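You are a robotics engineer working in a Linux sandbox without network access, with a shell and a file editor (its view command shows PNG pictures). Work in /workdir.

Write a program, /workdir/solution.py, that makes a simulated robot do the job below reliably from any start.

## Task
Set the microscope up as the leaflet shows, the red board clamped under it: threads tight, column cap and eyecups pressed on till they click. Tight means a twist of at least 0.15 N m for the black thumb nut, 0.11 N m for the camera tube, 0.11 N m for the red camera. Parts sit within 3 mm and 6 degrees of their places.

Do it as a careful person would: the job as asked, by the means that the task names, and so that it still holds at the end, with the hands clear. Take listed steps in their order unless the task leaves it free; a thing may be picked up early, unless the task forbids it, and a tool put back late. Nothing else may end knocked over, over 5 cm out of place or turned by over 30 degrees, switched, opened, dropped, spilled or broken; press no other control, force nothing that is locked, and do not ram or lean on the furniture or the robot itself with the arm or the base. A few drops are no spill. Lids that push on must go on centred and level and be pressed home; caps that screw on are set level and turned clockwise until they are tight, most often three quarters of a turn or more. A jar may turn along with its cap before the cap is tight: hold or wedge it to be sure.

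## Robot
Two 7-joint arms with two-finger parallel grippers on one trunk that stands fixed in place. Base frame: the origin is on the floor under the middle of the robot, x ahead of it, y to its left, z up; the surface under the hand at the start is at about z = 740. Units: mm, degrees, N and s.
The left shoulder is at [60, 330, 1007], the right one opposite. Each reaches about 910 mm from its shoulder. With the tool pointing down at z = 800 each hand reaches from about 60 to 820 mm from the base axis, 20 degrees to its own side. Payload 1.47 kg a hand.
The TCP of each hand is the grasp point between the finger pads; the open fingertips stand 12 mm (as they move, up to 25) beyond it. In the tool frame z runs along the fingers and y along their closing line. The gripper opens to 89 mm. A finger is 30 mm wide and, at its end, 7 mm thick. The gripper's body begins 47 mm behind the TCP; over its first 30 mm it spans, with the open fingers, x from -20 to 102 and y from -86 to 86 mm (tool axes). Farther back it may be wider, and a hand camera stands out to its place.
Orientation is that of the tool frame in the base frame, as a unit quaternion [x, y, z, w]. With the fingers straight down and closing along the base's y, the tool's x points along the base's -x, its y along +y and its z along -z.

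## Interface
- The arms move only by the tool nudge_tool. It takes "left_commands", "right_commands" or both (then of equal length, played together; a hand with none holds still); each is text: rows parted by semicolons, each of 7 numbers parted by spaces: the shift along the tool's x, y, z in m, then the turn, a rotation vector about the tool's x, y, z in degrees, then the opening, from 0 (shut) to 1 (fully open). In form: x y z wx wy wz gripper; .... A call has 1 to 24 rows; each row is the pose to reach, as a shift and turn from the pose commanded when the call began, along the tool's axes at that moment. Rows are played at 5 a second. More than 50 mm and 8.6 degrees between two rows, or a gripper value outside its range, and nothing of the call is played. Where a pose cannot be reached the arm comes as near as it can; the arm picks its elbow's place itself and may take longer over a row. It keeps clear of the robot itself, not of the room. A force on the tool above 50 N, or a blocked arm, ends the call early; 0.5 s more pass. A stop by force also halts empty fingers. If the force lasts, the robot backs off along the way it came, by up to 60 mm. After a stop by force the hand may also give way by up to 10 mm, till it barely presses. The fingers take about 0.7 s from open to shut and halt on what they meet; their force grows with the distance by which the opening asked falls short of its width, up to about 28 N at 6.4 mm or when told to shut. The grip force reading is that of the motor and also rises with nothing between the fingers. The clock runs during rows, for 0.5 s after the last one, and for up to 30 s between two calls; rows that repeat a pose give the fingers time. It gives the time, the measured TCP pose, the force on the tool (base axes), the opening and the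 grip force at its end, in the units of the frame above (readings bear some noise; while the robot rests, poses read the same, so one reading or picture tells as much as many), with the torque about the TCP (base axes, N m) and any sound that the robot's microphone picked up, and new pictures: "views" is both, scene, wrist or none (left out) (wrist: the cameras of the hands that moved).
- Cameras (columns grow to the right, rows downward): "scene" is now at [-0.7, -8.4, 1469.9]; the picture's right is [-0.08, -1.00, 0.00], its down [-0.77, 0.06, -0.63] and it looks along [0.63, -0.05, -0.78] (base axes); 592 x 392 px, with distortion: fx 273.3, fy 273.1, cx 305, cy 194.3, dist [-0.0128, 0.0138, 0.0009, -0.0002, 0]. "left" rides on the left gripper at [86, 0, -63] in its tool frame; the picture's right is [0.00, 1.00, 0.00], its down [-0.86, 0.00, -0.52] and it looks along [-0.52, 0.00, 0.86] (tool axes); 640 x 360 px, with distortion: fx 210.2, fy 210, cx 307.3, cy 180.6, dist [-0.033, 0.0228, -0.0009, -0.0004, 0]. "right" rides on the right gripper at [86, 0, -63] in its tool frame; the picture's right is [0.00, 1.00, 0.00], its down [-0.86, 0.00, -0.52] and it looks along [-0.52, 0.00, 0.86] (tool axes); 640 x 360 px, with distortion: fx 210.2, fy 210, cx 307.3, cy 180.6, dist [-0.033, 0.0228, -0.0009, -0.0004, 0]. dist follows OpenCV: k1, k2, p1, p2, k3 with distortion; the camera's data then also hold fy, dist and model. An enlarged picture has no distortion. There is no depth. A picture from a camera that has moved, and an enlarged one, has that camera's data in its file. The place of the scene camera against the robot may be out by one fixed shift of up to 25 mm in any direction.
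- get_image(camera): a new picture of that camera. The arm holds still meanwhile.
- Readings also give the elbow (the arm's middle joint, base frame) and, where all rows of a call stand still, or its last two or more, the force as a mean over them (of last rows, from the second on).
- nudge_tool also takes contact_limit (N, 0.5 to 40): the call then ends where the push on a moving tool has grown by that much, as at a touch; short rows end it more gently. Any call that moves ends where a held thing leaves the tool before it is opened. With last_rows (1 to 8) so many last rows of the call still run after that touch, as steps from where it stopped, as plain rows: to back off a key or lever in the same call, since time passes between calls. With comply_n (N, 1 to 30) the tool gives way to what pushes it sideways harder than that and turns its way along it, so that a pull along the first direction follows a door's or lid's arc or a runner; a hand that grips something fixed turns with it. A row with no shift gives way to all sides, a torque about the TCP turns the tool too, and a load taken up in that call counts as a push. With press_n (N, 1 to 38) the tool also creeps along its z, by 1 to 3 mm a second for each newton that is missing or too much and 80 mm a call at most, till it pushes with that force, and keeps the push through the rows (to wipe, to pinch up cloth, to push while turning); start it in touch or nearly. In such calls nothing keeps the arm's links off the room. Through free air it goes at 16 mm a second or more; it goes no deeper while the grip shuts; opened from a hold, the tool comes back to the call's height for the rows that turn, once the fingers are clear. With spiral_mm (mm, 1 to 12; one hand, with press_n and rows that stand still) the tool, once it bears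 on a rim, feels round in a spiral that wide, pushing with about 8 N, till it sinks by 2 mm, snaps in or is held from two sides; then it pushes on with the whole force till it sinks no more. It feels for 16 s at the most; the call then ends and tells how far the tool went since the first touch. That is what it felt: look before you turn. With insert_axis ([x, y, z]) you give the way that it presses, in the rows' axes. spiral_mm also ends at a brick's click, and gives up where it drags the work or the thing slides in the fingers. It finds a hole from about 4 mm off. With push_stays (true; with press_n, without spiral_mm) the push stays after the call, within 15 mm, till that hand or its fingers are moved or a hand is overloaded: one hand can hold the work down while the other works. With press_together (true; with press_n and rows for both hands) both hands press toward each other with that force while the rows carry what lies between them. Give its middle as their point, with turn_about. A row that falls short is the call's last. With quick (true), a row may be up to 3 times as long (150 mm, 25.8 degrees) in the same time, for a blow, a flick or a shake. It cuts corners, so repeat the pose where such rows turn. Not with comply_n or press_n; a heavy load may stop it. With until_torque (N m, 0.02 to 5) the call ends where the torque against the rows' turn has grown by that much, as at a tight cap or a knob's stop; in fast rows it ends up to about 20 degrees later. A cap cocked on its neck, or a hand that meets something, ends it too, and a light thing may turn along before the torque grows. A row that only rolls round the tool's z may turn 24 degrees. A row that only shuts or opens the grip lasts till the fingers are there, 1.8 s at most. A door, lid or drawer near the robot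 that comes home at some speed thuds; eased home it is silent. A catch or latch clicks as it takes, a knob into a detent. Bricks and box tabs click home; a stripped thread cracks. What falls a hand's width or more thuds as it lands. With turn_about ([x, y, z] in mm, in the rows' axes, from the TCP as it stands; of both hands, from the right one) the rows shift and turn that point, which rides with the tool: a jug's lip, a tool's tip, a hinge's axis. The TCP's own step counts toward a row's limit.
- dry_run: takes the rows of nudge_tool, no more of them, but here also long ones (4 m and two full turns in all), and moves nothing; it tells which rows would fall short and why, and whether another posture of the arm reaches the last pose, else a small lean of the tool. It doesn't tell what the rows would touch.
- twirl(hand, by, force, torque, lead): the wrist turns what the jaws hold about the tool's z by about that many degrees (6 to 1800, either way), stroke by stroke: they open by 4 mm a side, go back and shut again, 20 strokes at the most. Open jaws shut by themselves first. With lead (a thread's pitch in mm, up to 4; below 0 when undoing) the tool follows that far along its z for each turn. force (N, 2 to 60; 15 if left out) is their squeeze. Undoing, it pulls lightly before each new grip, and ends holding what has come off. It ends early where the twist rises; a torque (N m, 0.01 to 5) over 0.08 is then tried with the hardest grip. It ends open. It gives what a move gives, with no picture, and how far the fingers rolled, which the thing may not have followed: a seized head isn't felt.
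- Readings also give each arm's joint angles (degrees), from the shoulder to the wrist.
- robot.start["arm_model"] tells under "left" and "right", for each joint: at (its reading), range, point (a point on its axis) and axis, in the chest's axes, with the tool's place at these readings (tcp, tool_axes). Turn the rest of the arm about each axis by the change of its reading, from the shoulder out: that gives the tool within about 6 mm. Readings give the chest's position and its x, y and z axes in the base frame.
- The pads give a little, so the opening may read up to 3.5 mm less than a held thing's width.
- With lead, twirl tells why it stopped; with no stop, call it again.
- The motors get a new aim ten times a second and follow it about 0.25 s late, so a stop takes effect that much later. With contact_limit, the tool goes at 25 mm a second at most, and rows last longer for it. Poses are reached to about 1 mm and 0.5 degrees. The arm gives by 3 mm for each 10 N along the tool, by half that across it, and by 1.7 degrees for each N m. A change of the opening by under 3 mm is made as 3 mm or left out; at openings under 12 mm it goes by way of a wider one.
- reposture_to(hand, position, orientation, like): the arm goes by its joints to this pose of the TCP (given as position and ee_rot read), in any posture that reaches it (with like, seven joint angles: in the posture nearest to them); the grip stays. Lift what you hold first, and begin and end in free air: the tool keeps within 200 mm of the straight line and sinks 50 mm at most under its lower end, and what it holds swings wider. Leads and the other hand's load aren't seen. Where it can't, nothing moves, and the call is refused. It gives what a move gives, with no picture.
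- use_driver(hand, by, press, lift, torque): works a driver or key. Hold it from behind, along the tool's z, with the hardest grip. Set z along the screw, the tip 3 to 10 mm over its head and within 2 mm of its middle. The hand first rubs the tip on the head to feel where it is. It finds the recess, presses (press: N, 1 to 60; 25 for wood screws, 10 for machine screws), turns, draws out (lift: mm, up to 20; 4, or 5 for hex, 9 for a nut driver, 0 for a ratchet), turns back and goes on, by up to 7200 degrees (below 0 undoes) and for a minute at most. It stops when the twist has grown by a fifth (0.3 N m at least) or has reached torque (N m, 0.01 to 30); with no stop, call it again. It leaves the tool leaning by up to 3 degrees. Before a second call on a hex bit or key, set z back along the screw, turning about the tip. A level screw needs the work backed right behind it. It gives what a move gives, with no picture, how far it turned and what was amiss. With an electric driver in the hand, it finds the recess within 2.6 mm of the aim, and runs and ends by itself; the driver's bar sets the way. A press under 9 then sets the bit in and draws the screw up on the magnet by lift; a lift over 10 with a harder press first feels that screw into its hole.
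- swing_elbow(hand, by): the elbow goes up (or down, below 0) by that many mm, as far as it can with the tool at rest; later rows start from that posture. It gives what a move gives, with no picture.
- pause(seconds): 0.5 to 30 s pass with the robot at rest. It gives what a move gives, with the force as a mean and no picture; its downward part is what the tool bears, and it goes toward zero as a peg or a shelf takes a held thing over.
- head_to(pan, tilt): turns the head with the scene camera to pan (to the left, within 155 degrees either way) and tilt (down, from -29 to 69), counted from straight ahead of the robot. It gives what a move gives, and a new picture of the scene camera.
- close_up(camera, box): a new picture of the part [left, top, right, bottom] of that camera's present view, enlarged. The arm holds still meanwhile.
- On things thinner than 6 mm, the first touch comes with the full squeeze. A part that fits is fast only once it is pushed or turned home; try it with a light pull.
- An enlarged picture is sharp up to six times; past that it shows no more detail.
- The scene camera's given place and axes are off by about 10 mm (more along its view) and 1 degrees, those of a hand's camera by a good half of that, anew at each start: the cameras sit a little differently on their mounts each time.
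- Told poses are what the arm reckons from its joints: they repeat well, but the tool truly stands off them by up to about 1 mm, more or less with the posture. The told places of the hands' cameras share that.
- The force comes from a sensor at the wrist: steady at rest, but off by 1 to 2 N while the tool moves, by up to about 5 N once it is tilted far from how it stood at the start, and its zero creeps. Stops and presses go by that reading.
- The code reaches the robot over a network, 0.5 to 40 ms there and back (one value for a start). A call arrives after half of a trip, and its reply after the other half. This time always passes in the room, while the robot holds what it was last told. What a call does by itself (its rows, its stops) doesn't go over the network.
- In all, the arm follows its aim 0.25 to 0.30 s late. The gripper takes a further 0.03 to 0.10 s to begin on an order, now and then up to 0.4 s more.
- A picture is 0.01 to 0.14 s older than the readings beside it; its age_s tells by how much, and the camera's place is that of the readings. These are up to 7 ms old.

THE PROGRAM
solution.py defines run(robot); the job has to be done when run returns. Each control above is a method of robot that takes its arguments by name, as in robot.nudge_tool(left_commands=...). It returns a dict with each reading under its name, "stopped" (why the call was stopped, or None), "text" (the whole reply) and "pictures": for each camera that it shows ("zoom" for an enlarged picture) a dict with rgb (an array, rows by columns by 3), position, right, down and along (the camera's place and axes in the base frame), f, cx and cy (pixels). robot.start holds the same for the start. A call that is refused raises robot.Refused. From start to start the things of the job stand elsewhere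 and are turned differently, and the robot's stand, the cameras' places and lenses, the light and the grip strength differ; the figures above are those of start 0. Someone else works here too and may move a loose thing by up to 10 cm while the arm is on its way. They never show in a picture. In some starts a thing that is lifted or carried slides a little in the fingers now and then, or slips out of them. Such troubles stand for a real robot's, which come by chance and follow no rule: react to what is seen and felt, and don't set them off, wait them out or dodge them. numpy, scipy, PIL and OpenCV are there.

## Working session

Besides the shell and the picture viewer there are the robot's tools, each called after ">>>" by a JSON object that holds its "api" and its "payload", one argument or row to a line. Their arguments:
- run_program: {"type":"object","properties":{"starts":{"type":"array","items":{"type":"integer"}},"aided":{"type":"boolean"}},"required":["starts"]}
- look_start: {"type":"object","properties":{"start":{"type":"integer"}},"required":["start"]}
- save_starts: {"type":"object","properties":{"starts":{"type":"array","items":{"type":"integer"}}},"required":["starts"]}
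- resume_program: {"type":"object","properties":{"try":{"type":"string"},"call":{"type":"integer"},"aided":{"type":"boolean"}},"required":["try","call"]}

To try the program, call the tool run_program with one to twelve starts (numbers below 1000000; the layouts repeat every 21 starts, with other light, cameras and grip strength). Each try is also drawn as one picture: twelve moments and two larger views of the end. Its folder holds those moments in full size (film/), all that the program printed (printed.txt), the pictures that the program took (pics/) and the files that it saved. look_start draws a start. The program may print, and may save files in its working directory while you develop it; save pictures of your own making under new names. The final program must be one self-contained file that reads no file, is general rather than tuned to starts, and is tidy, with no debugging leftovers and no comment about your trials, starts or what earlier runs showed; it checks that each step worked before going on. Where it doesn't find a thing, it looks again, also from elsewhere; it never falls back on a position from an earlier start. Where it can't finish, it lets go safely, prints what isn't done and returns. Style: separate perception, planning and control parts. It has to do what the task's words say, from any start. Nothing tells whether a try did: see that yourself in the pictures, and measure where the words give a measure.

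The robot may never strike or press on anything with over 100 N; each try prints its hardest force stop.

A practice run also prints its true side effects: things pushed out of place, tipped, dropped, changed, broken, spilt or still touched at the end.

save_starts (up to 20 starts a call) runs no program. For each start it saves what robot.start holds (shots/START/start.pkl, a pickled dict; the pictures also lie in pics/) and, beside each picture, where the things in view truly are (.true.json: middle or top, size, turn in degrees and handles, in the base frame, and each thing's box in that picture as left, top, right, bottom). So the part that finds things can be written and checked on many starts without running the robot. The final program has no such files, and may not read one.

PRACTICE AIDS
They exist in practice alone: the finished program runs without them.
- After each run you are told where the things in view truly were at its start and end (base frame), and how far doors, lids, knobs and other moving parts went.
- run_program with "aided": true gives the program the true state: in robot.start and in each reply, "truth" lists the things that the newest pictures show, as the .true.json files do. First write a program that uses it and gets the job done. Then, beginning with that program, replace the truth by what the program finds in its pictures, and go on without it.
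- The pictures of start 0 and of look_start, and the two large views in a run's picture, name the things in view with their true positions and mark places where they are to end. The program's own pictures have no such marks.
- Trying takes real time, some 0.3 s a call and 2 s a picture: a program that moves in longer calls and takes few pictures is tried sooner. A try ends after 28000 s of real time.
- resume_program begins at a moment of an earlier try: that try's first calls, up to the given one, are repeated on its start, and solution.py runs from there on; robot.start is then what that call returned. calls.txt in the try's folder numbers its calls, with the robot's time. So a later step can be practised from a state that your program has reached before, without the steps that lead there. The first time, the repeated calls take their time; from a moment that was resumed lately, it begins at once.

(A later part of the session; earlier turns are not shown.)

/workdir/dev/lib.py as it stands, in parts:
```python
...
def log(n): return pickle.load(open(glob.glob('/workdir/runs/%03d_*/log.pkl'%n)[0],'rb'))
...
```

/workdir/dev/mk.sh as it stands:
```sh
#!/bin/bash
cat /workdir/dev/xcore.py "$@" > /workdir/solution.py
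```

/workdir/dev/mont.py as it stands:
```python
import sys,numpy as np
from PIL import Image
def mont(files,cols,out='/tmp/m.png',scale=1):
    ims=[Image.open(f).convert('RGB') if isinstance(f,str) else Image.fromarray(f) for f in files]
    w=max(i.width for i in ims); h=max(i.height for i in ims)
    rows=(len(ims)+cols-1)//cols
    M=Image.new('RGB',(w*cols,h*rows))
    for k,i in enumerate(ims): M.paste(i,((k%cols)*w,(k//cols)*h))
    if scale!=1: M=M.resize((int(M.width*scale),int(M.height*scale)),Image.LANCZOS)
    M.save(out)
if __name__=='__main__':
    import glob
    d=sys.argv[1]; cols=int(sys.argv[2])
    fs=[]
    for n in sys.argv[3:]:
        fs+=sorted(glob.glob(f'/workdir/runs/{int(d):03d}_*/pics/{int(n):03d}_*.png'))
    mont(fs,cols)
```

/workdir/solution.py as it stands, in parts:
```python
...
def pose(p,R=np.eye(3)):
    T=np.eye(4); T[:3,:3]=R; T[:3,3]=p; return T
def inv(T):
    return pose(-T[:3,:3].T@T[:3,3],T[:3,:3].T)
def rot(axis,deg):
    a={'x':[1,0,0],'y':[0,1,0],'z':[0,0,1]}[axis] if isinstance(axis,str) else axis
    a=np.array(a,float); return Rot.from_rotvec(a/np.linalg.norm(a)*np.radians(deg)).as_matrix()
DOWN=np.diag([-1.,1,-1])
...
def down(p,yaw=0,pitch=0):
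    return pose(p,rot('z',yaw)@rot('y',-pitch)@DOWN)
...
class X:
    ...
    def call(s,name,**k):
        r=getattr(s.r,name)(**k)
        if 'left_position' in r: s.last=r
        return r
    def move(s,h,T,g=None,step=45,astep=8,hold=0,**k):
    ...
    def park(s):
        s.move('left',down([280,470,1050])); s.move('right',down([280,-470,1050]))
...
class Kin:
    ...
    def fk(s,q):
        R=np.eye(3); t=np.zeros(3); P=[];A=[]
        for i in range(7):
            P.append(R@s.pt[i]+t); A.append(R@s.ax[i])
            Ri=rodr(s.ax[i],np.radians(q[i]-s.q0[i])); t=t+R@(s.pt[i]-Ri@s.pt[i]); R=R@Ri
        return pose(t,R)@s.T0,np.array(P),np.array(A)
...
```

View /tmp/m.png

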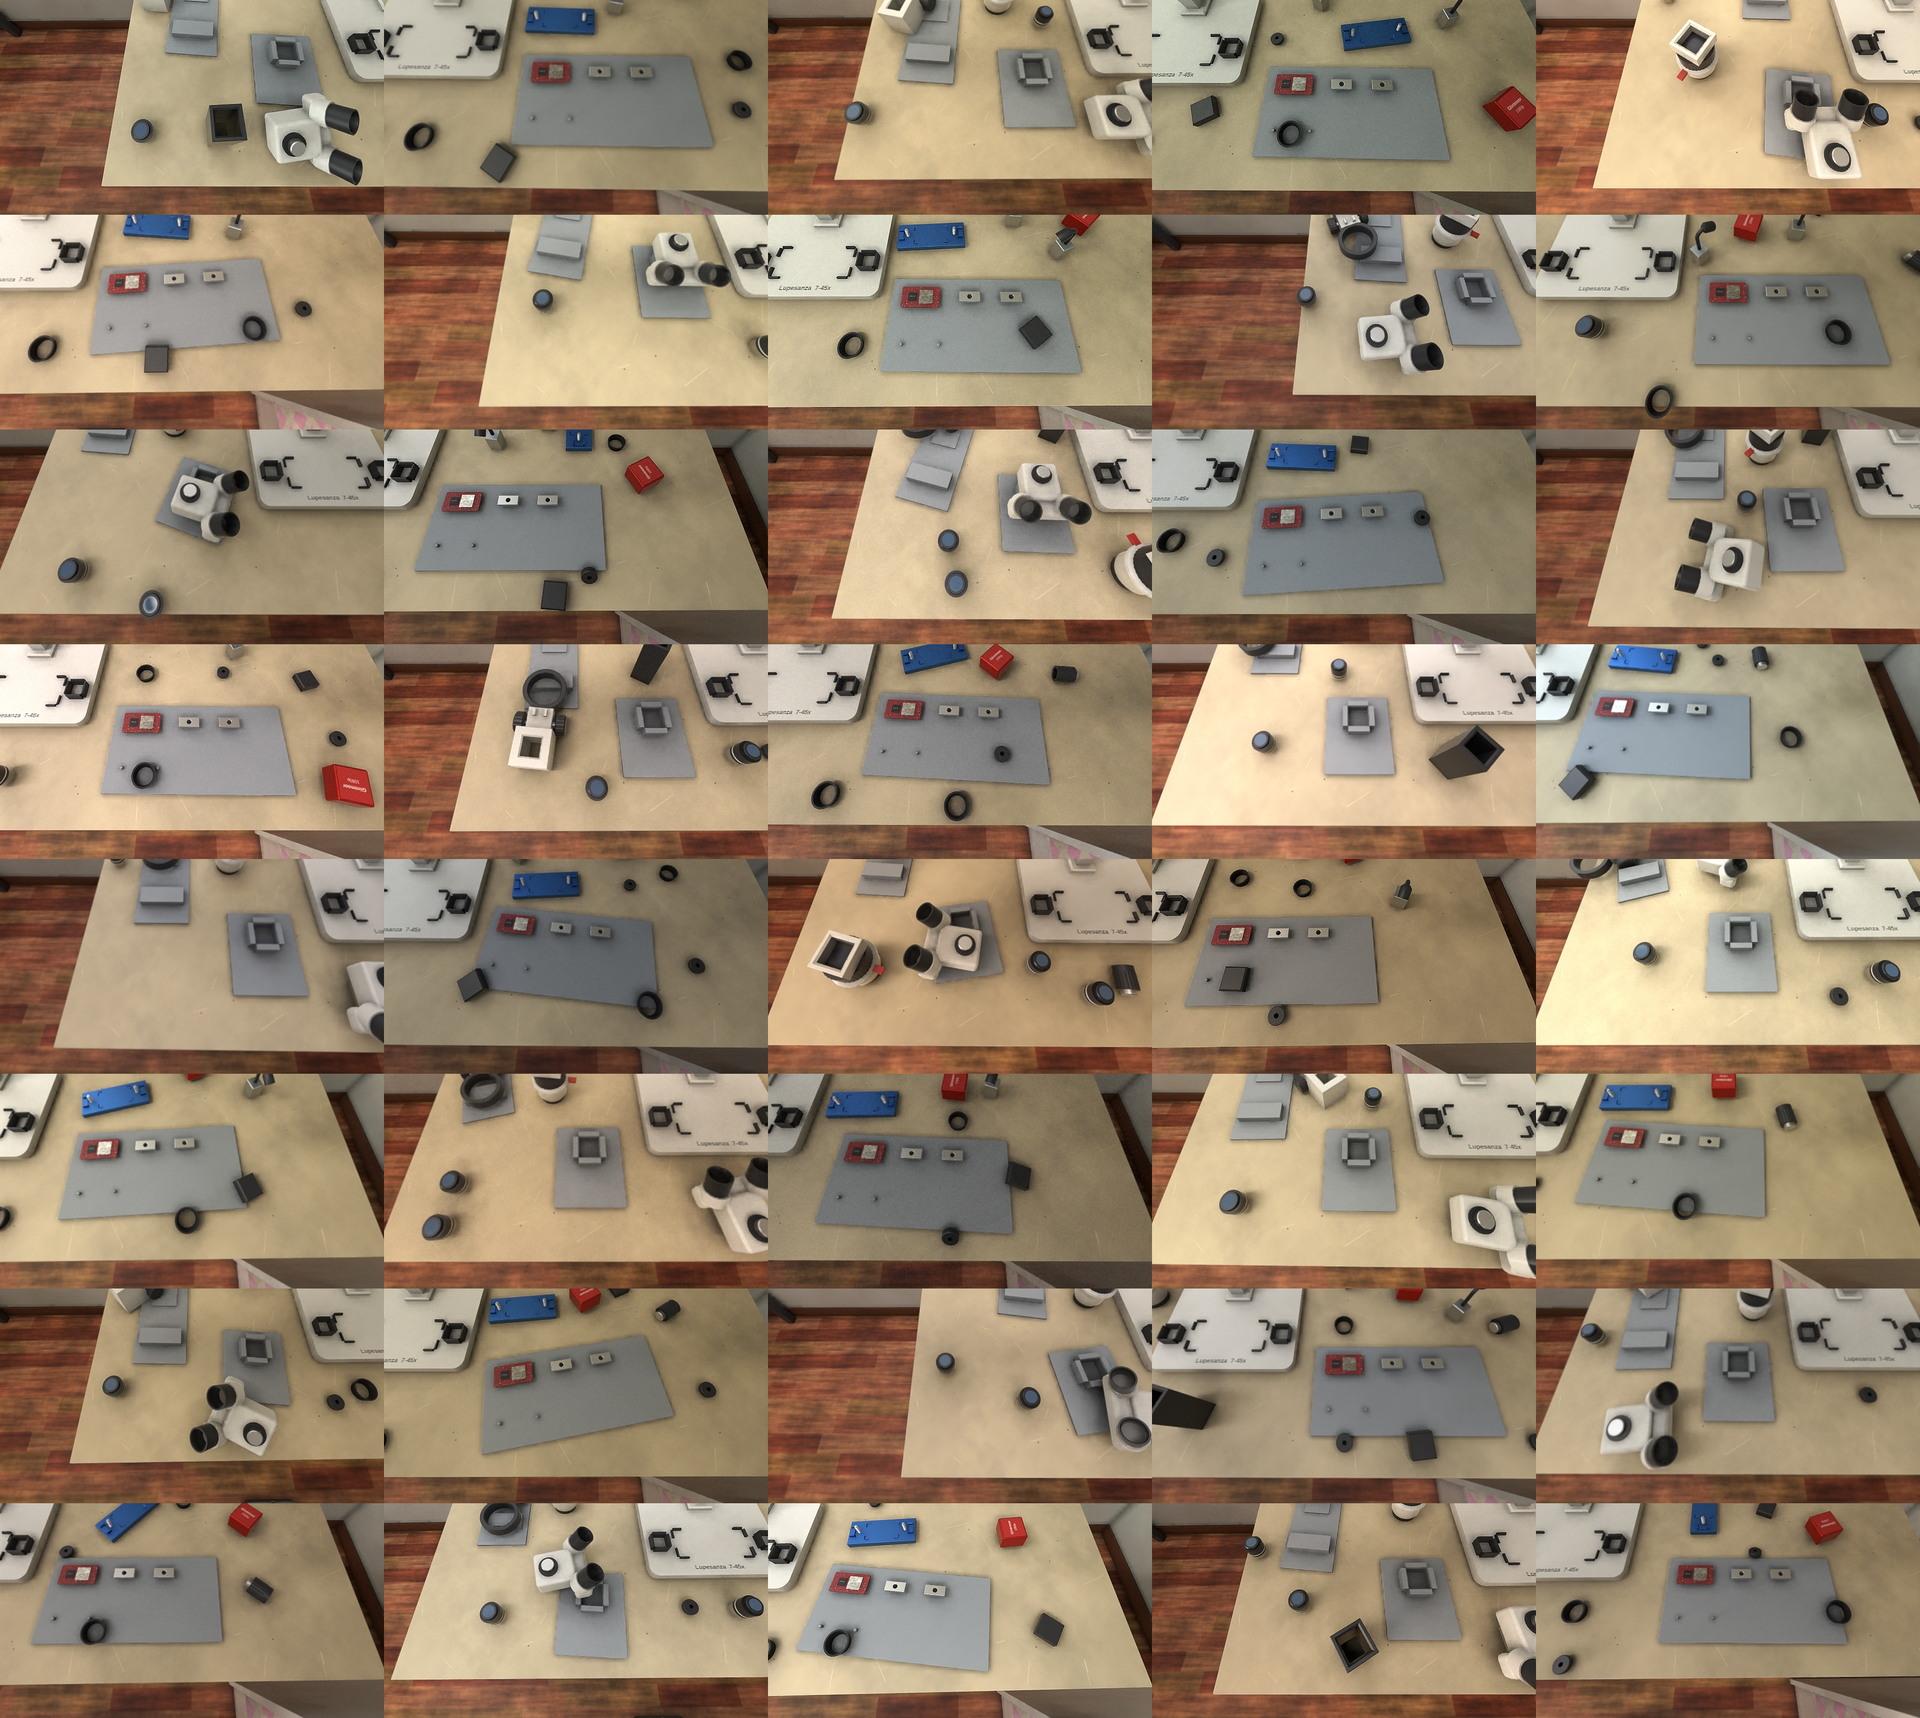

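```bash
cd /workdir/dev; cat > g1.py <<'E'
from lib import *
L=log(6)
for i in range(46,len(L)): print(i,L[i]['cam'],L[i]['tag'],np.round(L[i]['state']['left_position']),np.round(L[i]['state']['right_position']),L[i]['state']['left_grip_width'],L[i]['state']['right_grip_width'])
mont([L[i]['rgb'] for i in range(48,min(59,len(L)))],3)
s=pickle.load(open('/workdir/shots/0/start.pkl','rb'))
print(s['arm_model'])
E
python3 g1.py
```

```text
46 right cam [ 301.  450. 1050.] [ 615. -552.  884.] 88.7 88.7
47 right cam [ 301.  450. 1050.] [ 645. -464.  950.] 88.7 88.7
48 left grip [ 429.  127. 1174.] [ 430. -150. 1050.] 88.7 88.7
49 left gside [ 429.  127. 1174.] [ 430. -150. 1050.] 88.7 88.7
50 left gwide [ 429.  127. 1174.] [ 430. -150. 1050.] 88.7 88.7
51 left grip [ 429.  127. 1174.] [ 430. -150. 1049.] 88.7 88.7
52 left grip [ 429.  127. 1174.] [ 430. -150. 1050.] 88.7 88.7
53 left gopen [ 429.  127. 1174.] [ 430. -150. 1050.] 88.7 88.7
54 left gopen [ 429.  127. 1174.] [ 430. -150. 1050.] 88.7 66.7
55 left gopen [ 429.  127. 1174.] [ 430. -150. 1050.] 88.7 44.1
56 left gopen [ 429.  127. 1174.] [ 430. -150. 1050.] 88.7 22.0
57 left gopen [ 429.  127. 1174.] [ 430. -150. 1050.] 88.7 0.0
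58 left grip [ 429.  127. 1174.] [ 430. -149. 1050.] 88.7 88.7
{'left': {'at': [52.07, -32.34, -17.62, 122.05, -9.32, 89.09, -142.83], 'range': [[-175.0, 175.0], [-116.0, 118.0], [-175.0, 175.0], [-3.0, 181.0], [-175.0, 175.0], [-95.0, 178.0], [-175.0, 175.0]], 'point': [[60.0, 330.0, 0.0], [60.0, 330.0, 0.0], [-36.3, 453.6, 247.6], [2.2, 430.1, 274.3], [283.5, 232.2, 345.2], [283.5, 232.2, 345.2], [344.0, 186.3, 248.2]], 'axis': [[0.0, 0.0, -1.0], [0.7888, 0.6147, 0.0], [0.3288, -0.422, -0.8449], [0.5946, 0.7876, -0.1619], [-0.7964, 0.6046, 0.0163], [0.6047, 0.7965, 0.0], [0.0004, -0.0002, 1.0]], 'slides': [False, False, False, False, False, False, False], 'tcp': [344.0, 186.3, 98.4], 'tool_axes': [[-1.0, 0.0005, 0.0004], [0.0005, 1.0, 0.0002], [-0.0004, 0.0002, -1.0]]}, 'right': {'at': [83.02, -19.95, -50.81, 120.86, -16.08, 72.59, -140.83], 'range': [[-175.0, 175.0], [-116.0, 118.0], [-175.0, 175.0], [-3.0, 181.0], [-175.0, 175.0], [-95.0, 178.0], [-175.0, 175.0]], 'point': [[60.0, -330.0, 0.0], [60.0, -330.0, 0.0], [47.9, -429.3, 275.4], [92.0, -403.2, 286.7], [377.4, -200.9, 256.1], [377.4, -200.9, 256.1], [436.7, -153.1, 159.3]], 'axis': [[0.0, 0.0, 1.0], [-0.9926, 0.1215, 0.0], [-0.0415, -0.3388, 0.94], [-0.5388, 0.7999, 0.2645], [0.7436, 0.5991, -0.297], [-0.6274, 0.7787, -0.0001], [0.0018, 0.0014, -1.0]], 'slides': [False, False, False, False, False, False, False], 'tcp': [437.0, -152.9, 9.5], 'tool_axes': [[-1.0, 0.0054, -0.0018], [0.0054, 1.0, 0.0014], [0.0018, 0.0014, -1.0]]}}
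```

View /tmp/m.png

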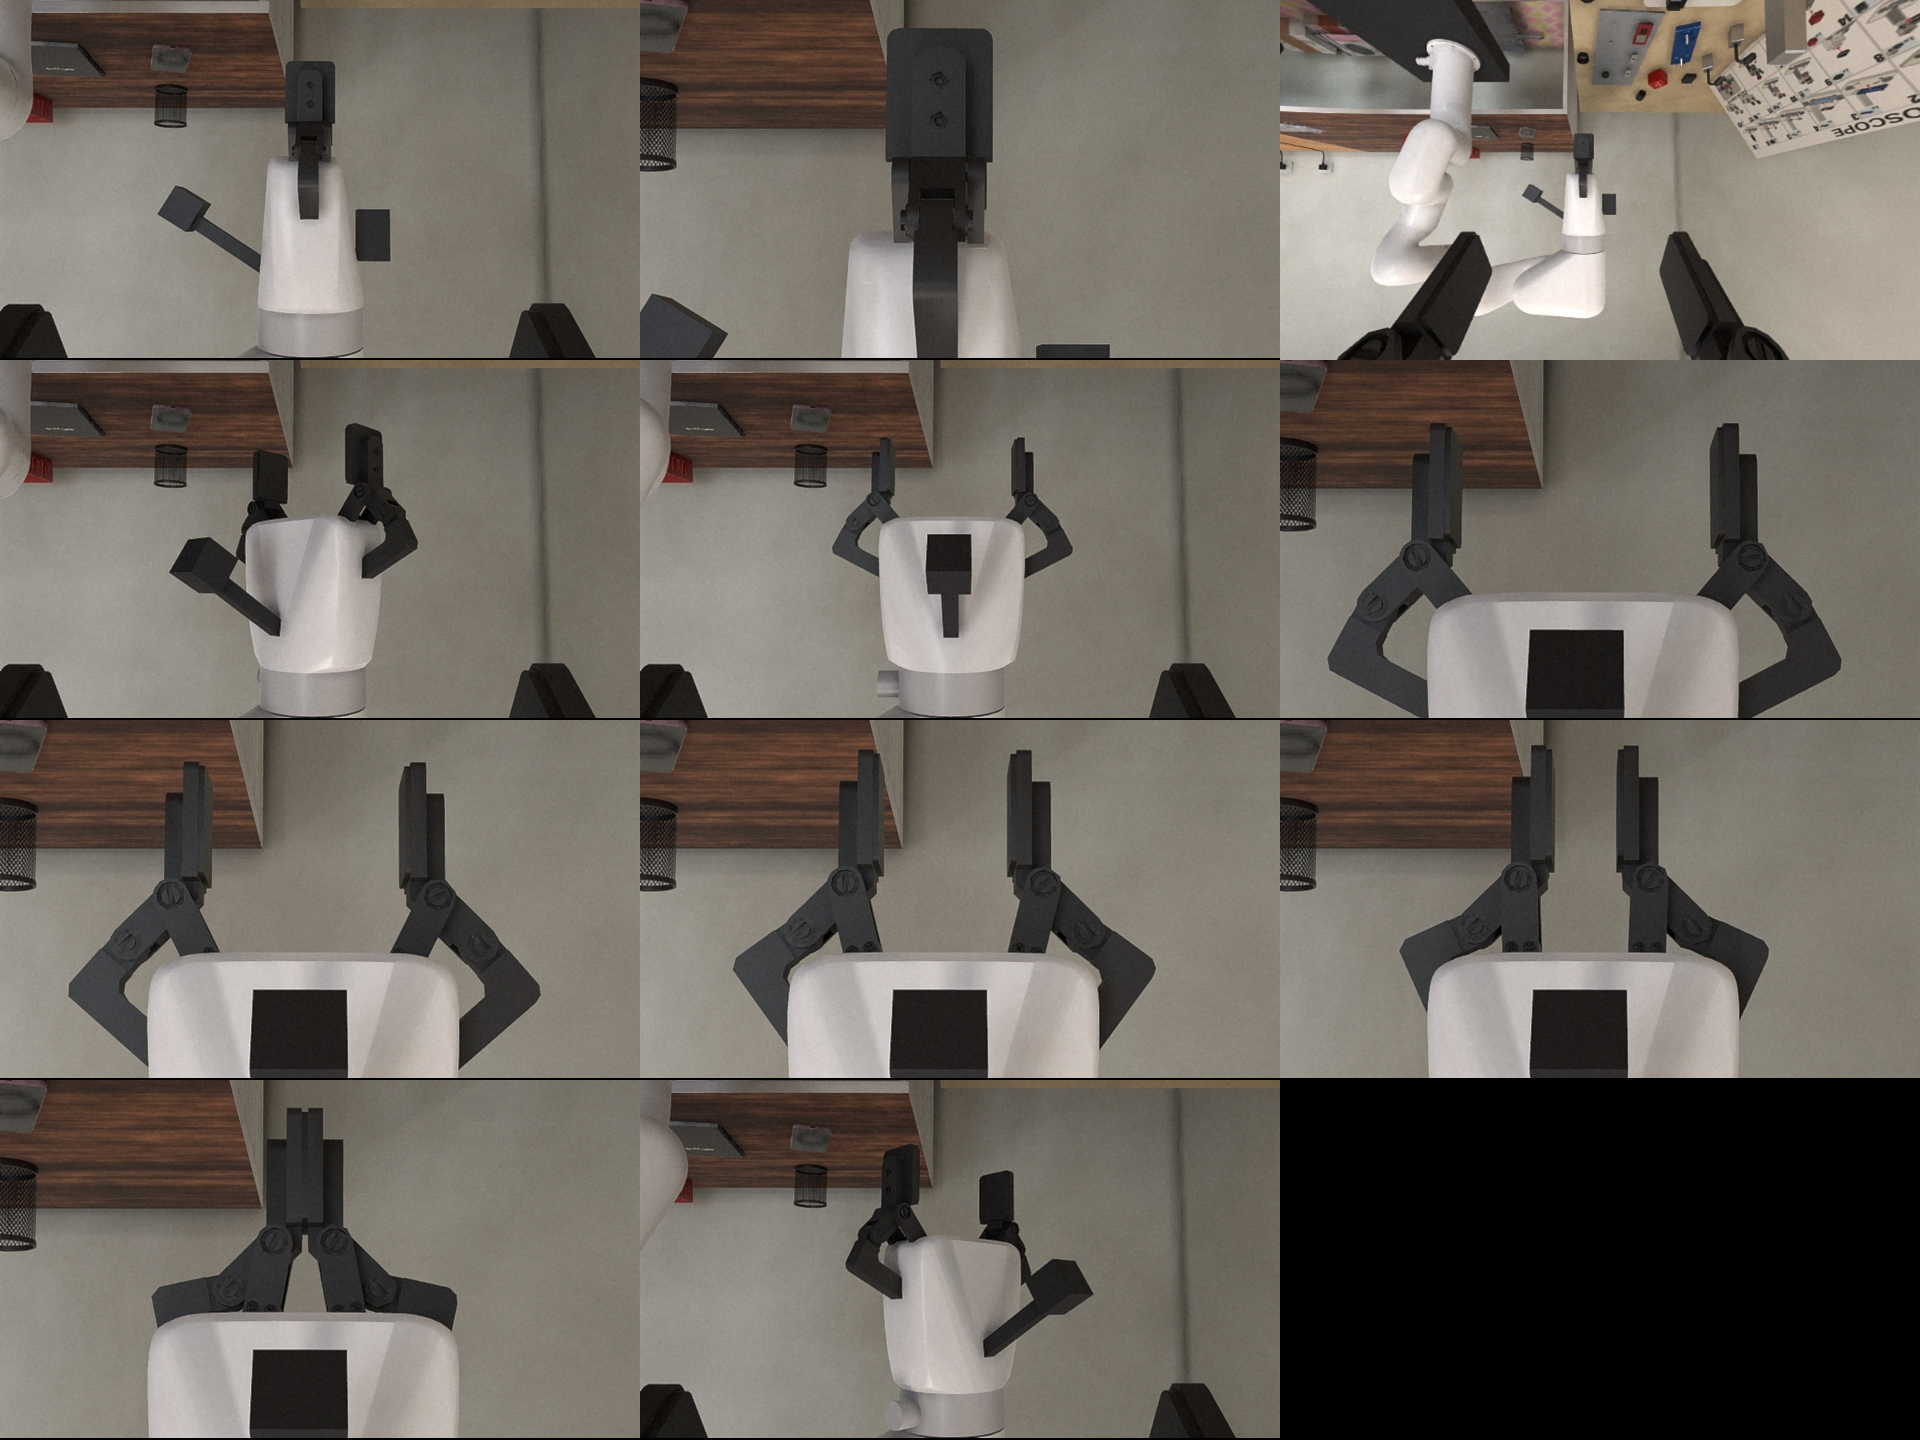

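```bash
cd /workdir/dev; cat > e5.py <<'E'
def wd(x,h):
    q=x.last[h+'_joint angles']; K=Kin(x.r.start,h); F,P,A=K.fk(q); return np.linalg.norm(P[4]-P[0])
def rep(x,h,T,tag):
    E=inv(T)@x.T(h)
    print(tag,'t%.1f'%x.last['time'],'err',np.round(x.T(h)[:3,3]-T[:3,3],1),np.round(Rot.from_matrix(E[:3,:3]).as_rotvec(degrees=True),1),'d %.0f'%wd(x,h),np.round(x.last[h+'_joint angles']).astype(int),np.round(x.last[h+'_elbow']).astype(int))
def run(robot):
    x=X(robot); x.park(); h='right'
    P=lambda r,z,yaw=0,a=25:down([60+r*np.cos(np.radians(a)),-330+r*np.sin(np.radians(a)),z],yaw)
    for r in (560,590,605,620,630,640):
        T=P(r,1080); x.move(h,T); rep(x,h,T,'r%d'%r)
    print(x.last['text'][:200])
    T=P(615,1080); x.move(h,T); rep(x,h,T,'back')
    for yaw in (-90,-180,-270,-180,-90,0,50):
        T=P(615,1080,yaw); x.move(h,T,astep=22); rep(x,h,T,'yaw%d'%yaw)
    T=P(500,1080); x.move(h,T); rep(x,h,T,'in')
    for pitch,roll in ((30,0),(60,0),(30,30),(0,35),(0,-35)):
        T=pose([560,-150,1050],rot('x',roll)@rot('y',-pitch)@DOWN); x.move(h,T); rep(x,h,T,'p%d r%d'%(pitch,roll))
    h='right'
    x.move(h,down([430,-380,900])); 
    T=down([415,-380,775]); x.move(h,T,g=0); rep(x,h,T,'low')
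    r=x.move(h,down([415,-380,750]),contact_limit=5); rep(x,h,T,'touch'); print(r['text'])
    r=x.call('nudge_tool',right_commands='0 0 0 0 0 0 0;0 0 0 0 0 0 0;0 0 0 0 0 0 0'); rep(x,h,T,'zero'); print(r['right_wrist_force'])
    r=x.call('nudge_tool',right_commands='0 0 0.003 0 0 0 0;0 0 0.003 0 0 0 0;0 0 0.003 0 0 0 0'); rep(x,h,T,'3mm'); print(r['right_wrist_force'])
    r=x.call('nudge_tool',right_commands='0 0 0 0 0 0 0;0 0 0 0 0 0 0;0 0 0 0 0 0 0'); rep(x,h,T,'zero'); print(r['right_wrist_force'])
    r=x.call('nudge_tool',right_commands='0 0 0 0 0 0 0;0 0 0 0 0 0 0;0 0 0 0 0 0 0',press_n=25); rep(x,h,T,'press'); print(r['text'])
    r=x.call('nudge_tool',right_commands='0 0 0 0 0 0 0;0 0 0 0 0 0 0;0 0 0 0 0 0 0'); rep(x,h,T,'zero'); print(r['right_wrist_force'])
    r=x.call('nudge_tool',right_commands='0 0 -0.02 0 0 0 0'); rep(x,h,T,'up20'); print(r['right_wrist_force'])
    print([k for k in r])
E
./mk.sh e5.py; head -3 ../solution.py
```

```text
import numpy as np, pickle, time
from scipy.spatial.transform import Rotation as Rot
def pose(p,R=np.eye(3)):
```

>>> {"api": "run_program", "payload": {
  "starts": [1]
}}

```text
start 1: the program ran to its end; ended at 46 s after 31 calls; force stops 0; side effects: none; picture: runs/009_start1/film.png
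truly, at the start (base frame, mm): blue board holder middle [643.0, -396.0, 757.0], turned 98.0 degrees; red logic board middle [542.0, -252.0, 755.0], turned -91.0 degrees; toe clamp middle [541.0, -332.0, 757.0], turned -91.0 degrees; toe clamp middle [540.0, -399.0, 757.0], turned -91.0 degrees; height sleeve middle [895.0, 180.0, 795.0], turned 159.0 degrees; focus arm middle [706.0, 392.0, 777.0], turned 71.0 degrees; zoom body middle [694.0, 234.0, 794.0], turned 2.0 degrees; binocular head middle [472.0, 65.0, 785.0], turned 0.0 degrees; eyepiece middle [479.0, 453.0, 764.0], turned 7.0 degrees; eyepiece middle [649.0, 147.0, 764.0], turned -34.0 degrees; spot lamp middle [683.0, -535.0, 787.0], turned 14.0 degrees; spot lamp middle [725.0, -294.0, 787.0], turned -32.0 degrees; black thumb nut middle [453.0, -28.0, 746.0], turned -55.0 degrees; black thumb nut middle [631.0, -208.0, 746.0], turned 43.0 degrees; column cap middle [501.0, -113.0, 748.0], turned -153.0 degrees; rubber eyecup middle [467.0, -255.0, 753.0], turned 91.0 degrees
truly, at the end (base frame, mm): blue board holder middle [643.0, -396.0, 757.0], turned 98.0 degrees; red logic board middle [542.0, -252.0, 755.0], turned -91.0 degrees; toe clamp middle [541.0, -332.0, 757.0], turned -91.0 degrees; toe clamp middle [540.0, -399.0, 757.0], turned -91.0 degrees; height sleeve middle [895.0, 180.0, 795.0], turned 159.0 degrees; focus arm middle [706.0, 392.0, 777.0], turned 71.0 degrees; zoom body middle [694.0, 234.0, 794.0], turned 2.0 degrees; binocular head middle [472.0, 65.0, 785.0], turned 0.0 degrees; eyepiece middle [479.0, 453.0, 764.0], turned 7.0 degrees; eyepiece middle [649.0, 147.0, 764.0], turned -34.0 degrees; spot lamp middle [683.0, -535.0, 787.0], turned 14.0 degrees; spot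 lamp middle [725.0, -294.0, 787.0], turned -32.0 degrees; black thumb nut middle [453.0, -28.0, 746.0], turned -55.0 degrees; black thumb nut middle [631.0, -208.0, 746.0], turned 43.0 degrees; column cap middle [501.0, -113.0, 748.0], turned -153.0 degrees; rubber eyecup middle [467.0, -255.0, 753.0], turned 91.0 degrees
-91.5, 94.6, -134.2]
right_elbow: [68.2, -627.1, 985.1]
right joints allow a turn about the tool's z of: [310.0, -40.0]
chest position: [0.1, 0.2, 1007.1]
chest axes: [[1.0, 0.0, 0.0], [0.0, 1.0, 0.0], [0.0, 0.0, 1.0]]
head pan, tilt: [-2.5, 48.2]
stopped in row 1 (right hand): the force on the tool changed by as much as was asked; the commanded pose now lies on the row's line, as far along as the tool got
zero t40.7 err [ -0.5  -0.9 -10.5] [ 0.2 -0.2 -0.2] d 318 [  81  -94  -88  145  -92   95 -134] [  68 -627  985]
[-0.1, 0.1, 0.2]
3mm t41.9 err [ -0.4  -0.9 -10.6] [ 0.2 -0.1 -0.2] d 319 [  82  -94  -88  145  -91   95 -134] [  69 -627  986]
[-1.7, -0.1, 6.8]
zero t43.0 err [ -0.4  -0.9 -10.6] [ 0.2 -0.1 -0.2] d 319 [  82  -94  -88  145  -91   95 -134] [  69 -627  986]
[-1.6, -0.2, 6.9]
press t44.2 err [ -0.4  -0.9 -10.6] [ 0.2 -0.1 -0.2] d 319 [  82  -94  -88  145  -91   94 -134] [  69 -627  987]
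time: 44.2
left_position: [279.6, 470.3, 1049.8]
left_ee_rot: [-0.001, 1.0, 0.0, 0.0]
left_wrist_force: [-0.3, 0.2, 0.0]
left_mean force: [-0.08, 0.08, -0.04]
left_ft_torque: [-0.04, -0.03, 0.0]
left_grip_width: 88.8
left_grip_force: 0.0
left_joint angles: [41.6, -68.7, -38.7, 135.8, -36.9, 104.3, -165.0]
left_elbow: [-110.8, 526.0, 1152.0]
right_position: [414.6, -380.9, 764.4]
right_ee_rot: [-0.002, 1.0, -0.002, 0.001]
right_wrist_force: [-6.8, -1.1, 25.0]
right_mean force: [-6.02, -1.03, 21.58]
right_ft_torque: [-0.02, 0.34, -0.02]
right_grip_width: 0.0
right_grip_force: 19.2
right_joint angles: [81.5, -94.2, -88.5, 144.6, -91.4, 94.4, -134.2]
right_elbow: [69.0, -627.1, 987.1]
right joints allow a turn about the tool's z of: [310.0, -40.0]
chest position: [-0.3, 0.5, 1007.1]
chest axes: [[1.0, 0.0, 0.0005], [0.0, 1.0, -0.0003], [-0.0005, 0.0003, 1.0]]
head pan, tilt: [-2.5, 48.2]
zero t45.4 err [ -0.4  -0.9 -10.6] [ 0.2 -0.1 -0.2] d 319 [  82  -94  -88  145  -91   94 -134] [  69 -627  987]
[-6.8, -1.2, 25.1]
up20 t46.1 err [-0.2 -0.9 -1.9] [ 0.2 -0.2 -0.2] d 319 [  82  -93  -87  145  -90   95 -134] [  69 -627  992]
[-0.3, 0.1, 0.1]
['stopped', 'text', 'time', 'left_position', 'left_ee_rot', 'left_wrist_force', 'left_ft_torque', 'left_grip_width', 'left_grip_force', 'left_joint angles', 'left_elbow', 'right_position', 'right_ee_rot', 'right_wrist_force', 'right_ft_torque', 'right_grip_width', 'right_grip_force', 'right_joint angles', 'right_elbow', "right joints allow a turn about the tool's z of", 'chest position', 'chest axes', 'head pan, tilt', 'pictures']
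```

```bash
cd /workdir; grep -v '^left_\|^right_\|^chest\|^head' runs/009_start1/printed.txt | head -32
```

```text
move right [ 568.  -93. 1080.] err 3.4 0.6 None
r560 t7.3 err [ 0.8  0.1 -3.3] [ 0.2  0.5 -0.2] d 584 [ 159  -32 -112   75  -30   92 -137] [ 238 -347 1245]
r590 t8.1 err [ 0.3 -0.3  0.2] [ 0.2 -0.2  0.3] d 609 [ 168  -38 -115   64  -34   97 -137] [ 264 -325 1224]
r605 t9.0 err [-0.1  0.   0.6] [-0.3  0.  -0.1] d 621 [ 173  -41 -117   57  -36   99 -138] [ 276 -311 1211]
r620 t9.9 err [ 0.1 -0.5 -0.9] [-0.2 -0.1 -0.2] d 635 [ 175  -55  -94   47  -61  110 -134] [ 306 -299 1171]
move right [ 631.  -64. 1080.] err 10.3 0.2 None
r630 t10.6 err [-9.2 -4.6 -0.8] [-0.1 -0.1  0. ] d 635 [ 175  -55  -94   47  -61  110 -134] [ 306 -299 1171]
move right [ 640.  -60. 1080.] err 19.7 0.2 None
r640 t11.4 err [-17.4  -9.1  -0.7] [-0.1 -0.1  0. ] d 635 [ 175  -55  -94   46  -61  110 -134] [ 306 -297 1171]
time: 11.4

back t12.2 err [-0.8  0.1 -0.4] [-0.1 -0.2  0. ] d 631 [ 173  -55  -93   50  -60  110 -133] [ 305 -308 1174]
yaw-90 t13.7 err [0.2 0.9 0.7] [ 0.  -0.2  0.3] d 632 [ 175  -51 -102   49  -53  107  -45] [ 299 -301 1182]
yaw-180 t15.3 err [ 0.4 -0.7 -0.9] [-0.1 -0.3  0. ] d 632 [ 176  -48 -110   49  -46  104   43] [ 292 -298 1190]
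yaw-270 t16.8 err [-0.3  0.3  0.9] [ 0.1 -0.1 -0.2] d 630 [ 176  -46 -114   51  -42  102  132] [ 287 -299 1197]
yaw-180 t18.4 err [-0.3 -0.  -0.5] [-0.1  0.1 -0.5] d 631 [ 174  -51 -102   50  -52  106   45] [ 298 -304 1184]
yaw-90 t20.1 err [ 0.7 -0.5  0.3] [-0.1  0.2  0.4] d 632 [173 -54 -94  49 -60 110 -43] [ 305 -306 1174]
yaw0 t21.8 err [ 0.2 -0.2  0. ] [ 0.2  0.  -0.1] d 633 [ 174  -57  -88   48  -66  113 -132] [ 310 -303 1167]
move right [ 617.  -70. 1080.] err 3.2 3.5 None
yaw50 t23.5 err [-2.8  0.2 -1.6] [-0.3 -0.2  3.5] d 631 [ 175  -68  -65   50  -87  122 -175] [ 326 -305 1137]
in t25.2 err [ 0.3 -0.1  0.2] [-0.1 -0.5  0. ] d 550 [ 153  -75  -54   87  -74  125 -110] [ 325 -417 1111]
p30 r0 t26.6 err [-0.4 -0.3  0.2] [ 0.5  0.2 -0. ] d 443 [ 137  -84  -55  117  -98  110 -111] [ 299 -496 1068]
p60 r0 t28.0 err [ 0.  -0.2 -0.5] [-0.3  0.1  0.3] d 333 [ 124  -88  -63  142 -127   96 -103] [ 261 -547 1040]
p30 r30 t29.7 err [ 0.7 -0.2  0.5] [ 0.3 -0.2 -0.2] d 403 [ 122  -98  -56  127  -95   85 -106] [ 255 -555  994]
p0 r35 t31.1 err [-0.7  0.3  0. ] [-0.  -0.1  0.2] d 506 [ 133  -96  -54  101  -68   97 -120] [ 293 -516 1010]
p0 r-35 t33.5 err [0.1 0.8 0.6] [ 0.1  0.3 -0.2] d 601 [ 171  -58  -87   68  -81  135 -127] [ 311 -315 1166]
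low t38.2 err [ 0.6 -0.6  0.6] [ 0.1  0.3 -0.2] d 322 [  82  -95  -86  144  -90   96 -134] [  72 -627  987]
move right [ 415. -380.  750.] err 14.5 0.4 stopped in row 1 (right hand): the force on the tool changed by as much as was asked; the commanded pose now lies on the row's line, as far along as the tool got
touch t39.5 err [ -0.4  -0.8 -10.5] [ 0.2 -0.2 -0.2] d 319 [  81  -94  -88  145  -92   95 -134] [  68 -627  985]
time: 39.5
right joints allow a turn about the tool's z of: [310.0, -40.0]
stopped in row 1 (right hand): the force on the tool changed by as much as was asked; the commanded pose now lies on the row's line, as far along as the tool got
```

```bash
cd /workdir/dev
cat > e6.py <<'E'
def run(robot):
    x=X(robot); x.park(); h='right'
    T=down([600,-200,1000]); x.move(h,T)
    C=T.copy()
    def go(d,n=1,hold=0,tag='',**k):
        nonlocal C
        d=np.array(d,float); t=C[:3,:3].T@d
        fr=[i/n for i in range(1,n+1)]+[1]*hold
        r=x.call('nudge_tool',right_commands=';'.join(' '.join('%.6f'%v for v in [*(t*f/1000),0,0,0,1]) for f in fr),**k)
        C=pose(C[:3,3]+d,C[:3,:3])
        print(tag,d,n,hold,'t%.1f'%r['time'],np.round(x.T(h)[:3,3]-C[:3,3],1),np.round(Rot.from_matrix(x.T(h)[:3,:3]@C[:3,:3].T).as_rotvec(degrees=True),2),r['right_wrist_force'],r['right_elbow'][2])
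    go([0,0,0]); go([0,0,0],1,5)
    for i in range(3): go([.3,0,0])
    for i in range(3): go([0,-.3,0])
    for i in range(3): go([-.5,0,0])
    go([0,0,-20]); go([0,0,-10],2); go([0,0,-10],2,contact_limit=5); go([0,0,-5],5,contact_limit=5); go([0,0,-2]);go([0,0,0],1,3)
    go([0,0,47],2); go([0,0,-47],2); go([0,0,-5]);go([0,0,-5]); go([-100,0,0],3); go([100,0,0],3); go([0,-100,0],3); go([0,100,0],3)
    r=x.call('swing_elbow',hand=h,by=200); print(r['time'],r['right_elbow'],r['right_joint angles'],x.T(h)[:3,3]-C[:3,3],r['text'].split('\n')[-1])
    go([0,0,0]); go([-200,-200,-50],8); print(x.last['right_joint angles'])
    r=x.call('swing_elbow',hand=h,by=200); print(r['time'],r['right_elbow'],r['right_joint angles'],x.T(h)[:3,3]-C[:3,3],r['text'].split('\n')[-1])
    r=x.call('twirl',hand=h,by=400,force=15,torque=.15,lead=1); print(r['time'],r['right_joint angles'],r['text'].split('\n')[-1])
E
./mk.sh e6.py
```

```text
(no output)
```

>>> {"api": "run_program", "payload": {
  "starts": [1]
}}

```text
start 1: the program ran to its end; ended at 44 s after 33 calls; force stops 0; side effects: none; picture: runs/010_start1/film.png
truly, at the start (base frame, mm): blue board holder middle [643.0, -396.0, 757.0], turned 98.0 degrees; red logic board middle [542.0, -252.0, 755.0], turned -91.0 degrees; toe clamp middle [541.0, -332.0, 757.0], turned -91.0 degrees; toe clamp middle [540.0, -399.0, 757.0], turned -91.0 degrees; height sleeve middle [895.0, 180.0, 795.0], turned 159.0 degrees; focus arm middle [706.0, 392.0, 777.0], turned 71.0 degrees; zoom body middle [694.0, 234.0, 794.0], turned 2.0 degrees; binocular head middle [472.0, 65.0, 785.0], turned 0.0 degrees; eyepiece middle [479.0, 453.0, 764.0], turned 7.0 degrees; eyepiece middle [649.0, 147.0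, 764.0], turned -34.0 degrees; spot lamp middle [683.0, -535.0, 787.0], turned 14.0 degrees; spot lamp middle [725.0, -294.0, 787.0], turned -32.0 degrees; black thumb nut middle [453.0, -28.0, 746.0], turned -55.0 degrees; black thumb nut middle [631.0, -208.0, 746.0], turned 43.0 degrees; column cap middle [501.0, -113.0, 748.0], turned -153.0 degrees; rubber eyecup middle [467.0, -255.0, 753.0], turned 91.0 degrees
truly, at the end (base frame, mm): blue board holder middle [643.0, -396.0, 757.0], turned 98.0 degrees; red logic board middle [542.0, -252.0, 755.0], turned -91.0 degrees; toe clamp middle [541.0, -332.0, 757.0], turned -91.0 degrees; toe clamp middle [540.0, -399.0, 757.0], turned -91.0 degrees; height sleeve middle [895.0, 180.0, 795.0], turned 159.0 degrees; focus arm middle [706.0, 392.0, 777.0], turned 71.0 degrees; zoom body middle [694.0, 234.0, 794.0], turned 2.0 degrees; binocular head middle [472.0, 65.0, 785.0], turned 0.0 degrees; eyepiece middle [479.0, 453.0, 764.0], turned 7.0 degrees; eyepiece middle [649.0, 147.0, 764.0], turned -34.0 degrees; spot lamp middle [683.0, -535.0, 787.0], turned 14.0 degrees; spot lamp middle [725.0, -294.0, 787.0], turned -32.0 degrees; black thumb nut middle [453.0, -28.0, 746.0], turned -55.0 degrees; black thumb nut middle [631.0, -208.0, 746.0], turned 43.0 degrees; column cap middle [501.0, -113.0, 748.0], turned -153.0 degrees; rubber eyecup middle [467.0, -255.0, 753.0], turned 91.0 degrees
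. ] 1 0 t10.9 [ 1.1 -0.8 -2.6] [-0.34  0.11  0.  ] [-0.2, 0.0, 0.1] 1229.9
 [0.3 0.  0. ] 1 0 t11.7 [ 0.9 -0.8 -2.4] [-0.34  0.    0.  ] [-0.2, 0.0, 0.1] 1229.9
 [ 0.  -0.3  0. ] 1 0 t12.4 [ 0.9 -0.5 -2.4] [-0.34  0.    0.  ] [-0.2, -0.1, 0.0] 1229.9
 [ 0.  -0.3  0. ] 1 0 t13.2 [ 0.8 -1.2 -2.3] [-0.34  0.    0.  ] [-0.3, 0.0, 0.0] 1230.0
 [ 0.  -0.3  0. ] 1 0 t14.0 [ 0.7 -0.6 -2.3] [-0.34  0.    0.  ] [-0.3, 0.0, 0.2] 1230.0
 [-0.5  0.   0. ] 1 0 t14.7 [ 1.2 -0.6 -2.3] [-0.34  0.    0.  ] [-0.1, 0.1, 0.0] 1230.0
 [-0.5  0.   0. ] 1 0 t15.5 [ 0.8 -0.7 -2.3] [-0.34  0.    0.  ] [-0.1, 0.2, 0.0] 1231.1
 [-0.5  0.   0. ] 1 0 t16.3 [ 1.3 -0.7 -2.4] [-0.34  0.    0.  ] [-0.2, 0.1, 0.0] 1231.1
 [  0.   0. -20.] 1 0 t17.2 [ 0.1 -1.3 -3.5] [-0.34  0.34 -0.11] [0.0, -0.2, 0.2] 1227.1
 [  0.   0. -10.] 2 0 t18.1 [ 0.9 -1.  -2.7] [-0.23  0.34 -0.11] [-0.2, 0.1, 0.1] 1225.0
 [  0.   0. -10.] 2 0 t19.1 [-0.3 -1.1 -3.6] [-0.34  0.46 -0.11] [-0.5, 0.1, 0.0] 1221.9
 [ 0.  0. -5.] 5 0 t20.7 [ 0.7 -0.8 -2.5] [-0.34  0.34 -0.11] [-0.2, 0.1, 0.1] 1220.8
 [ 0.  0. -2.] 1 0 t21.4 [ 0.8 -0.4 -2.6] [-0.34  0.34 -0.11] [-0.2, 0.0, 0.1] 1221.0
 [0. 0. 0.] 1 3 t22.8 [ 0.8 -0.3 -2.5] [-0.34  0.34 -0.11] [0.0, -0.3, 0.1] 1221.0
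 [ 0.  0. 47.] 2 0 t23.8 [ 0.4 -1.2 -3.3] [-0.34  0.34 -0.11] [0.0, -0.3, -0.5] 1231.1
 [  0.   0. -47.] 2 0 t24.8 [ 0.2 -1.3 -3.3] [-0.23  0.46 -0.11] [0.2, 0.0, 0.2] 1221.1
 [ 0.  0. -5.] 1 0 t25.5 [-0.2 -0.9 -2.3] [-0.34  0.34 -0.11] [-0.3, 0.1, 0.1] 1220.0
 [ 0.  0. -5.] 1 0 t26.3 [ 0.1 -0.8 -2.6] [-0.34  0.34 -0.11] [-0.2, 0.0, 0.1] 1219.0
 [-100.    0.    0.] 3 0 t27.6 [ 0.4 -0.6 -2.9] [-0.46  0.23 -0.11] [0.1, -0.1, 0.2] 1257.0
 [100.   0.   0.] 3 0 t28.9 [ 0.9 -1.3 -2.3] [-0.23  0.46 -0.11] [-0.1, 0.0, 0.1] 1220.9
 [   0. -100.    0.] 3 0 t30.9 [ 0.9  0.  -2.1] [-0.34  0.34 -0.11] [-0.2, -0.2, 0.1] 1228.0
 [  0. 100.   0.] 3 0 t32.0 [ 1.3 -1.  -2.9] [-0.46  0.34 -0.23] [-0.1, -0.2, -0.2] 1222.0
33.6 [204.1, -328.1, 1268.1] [172.0, -19.4, -155.1, 98.3, -9.1, 64.6, -160.3] [ 1.   0.4 -2.6] head pan, tilt: [-2.5, 48.2]
 [0. 0. 0.] 1 0 t35.1 [ 1.  -0.9 -2.9] [-0.34  0.34 -0.11] [-0.1, 0.3, 0.2] 1268.1
 [-200. -200.  -50.] 8 0 t39.3 [ 1.  -0.3 -0.8] [-0.34  0.34 -0.11] [-0.2, -0.1, 0.1] 1154.0
[69.9, -63.6, -69.2, 142.5, -58.1, 81.3, -145.2]
40.8 [9.1, -414.0, 1288.0] [35.7, -25.0, -46.2, 147.0, -22.8, 53.4, -173.5] [ 1.1 -0.9 -1.2] head pan, tilt: [-2.5, 48.2]
43.5 [35.9, -25.0, -46.4, 147.0, -22.9, 53.4, -173.4] stopped: the jaws are shut, and hold nothing
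```

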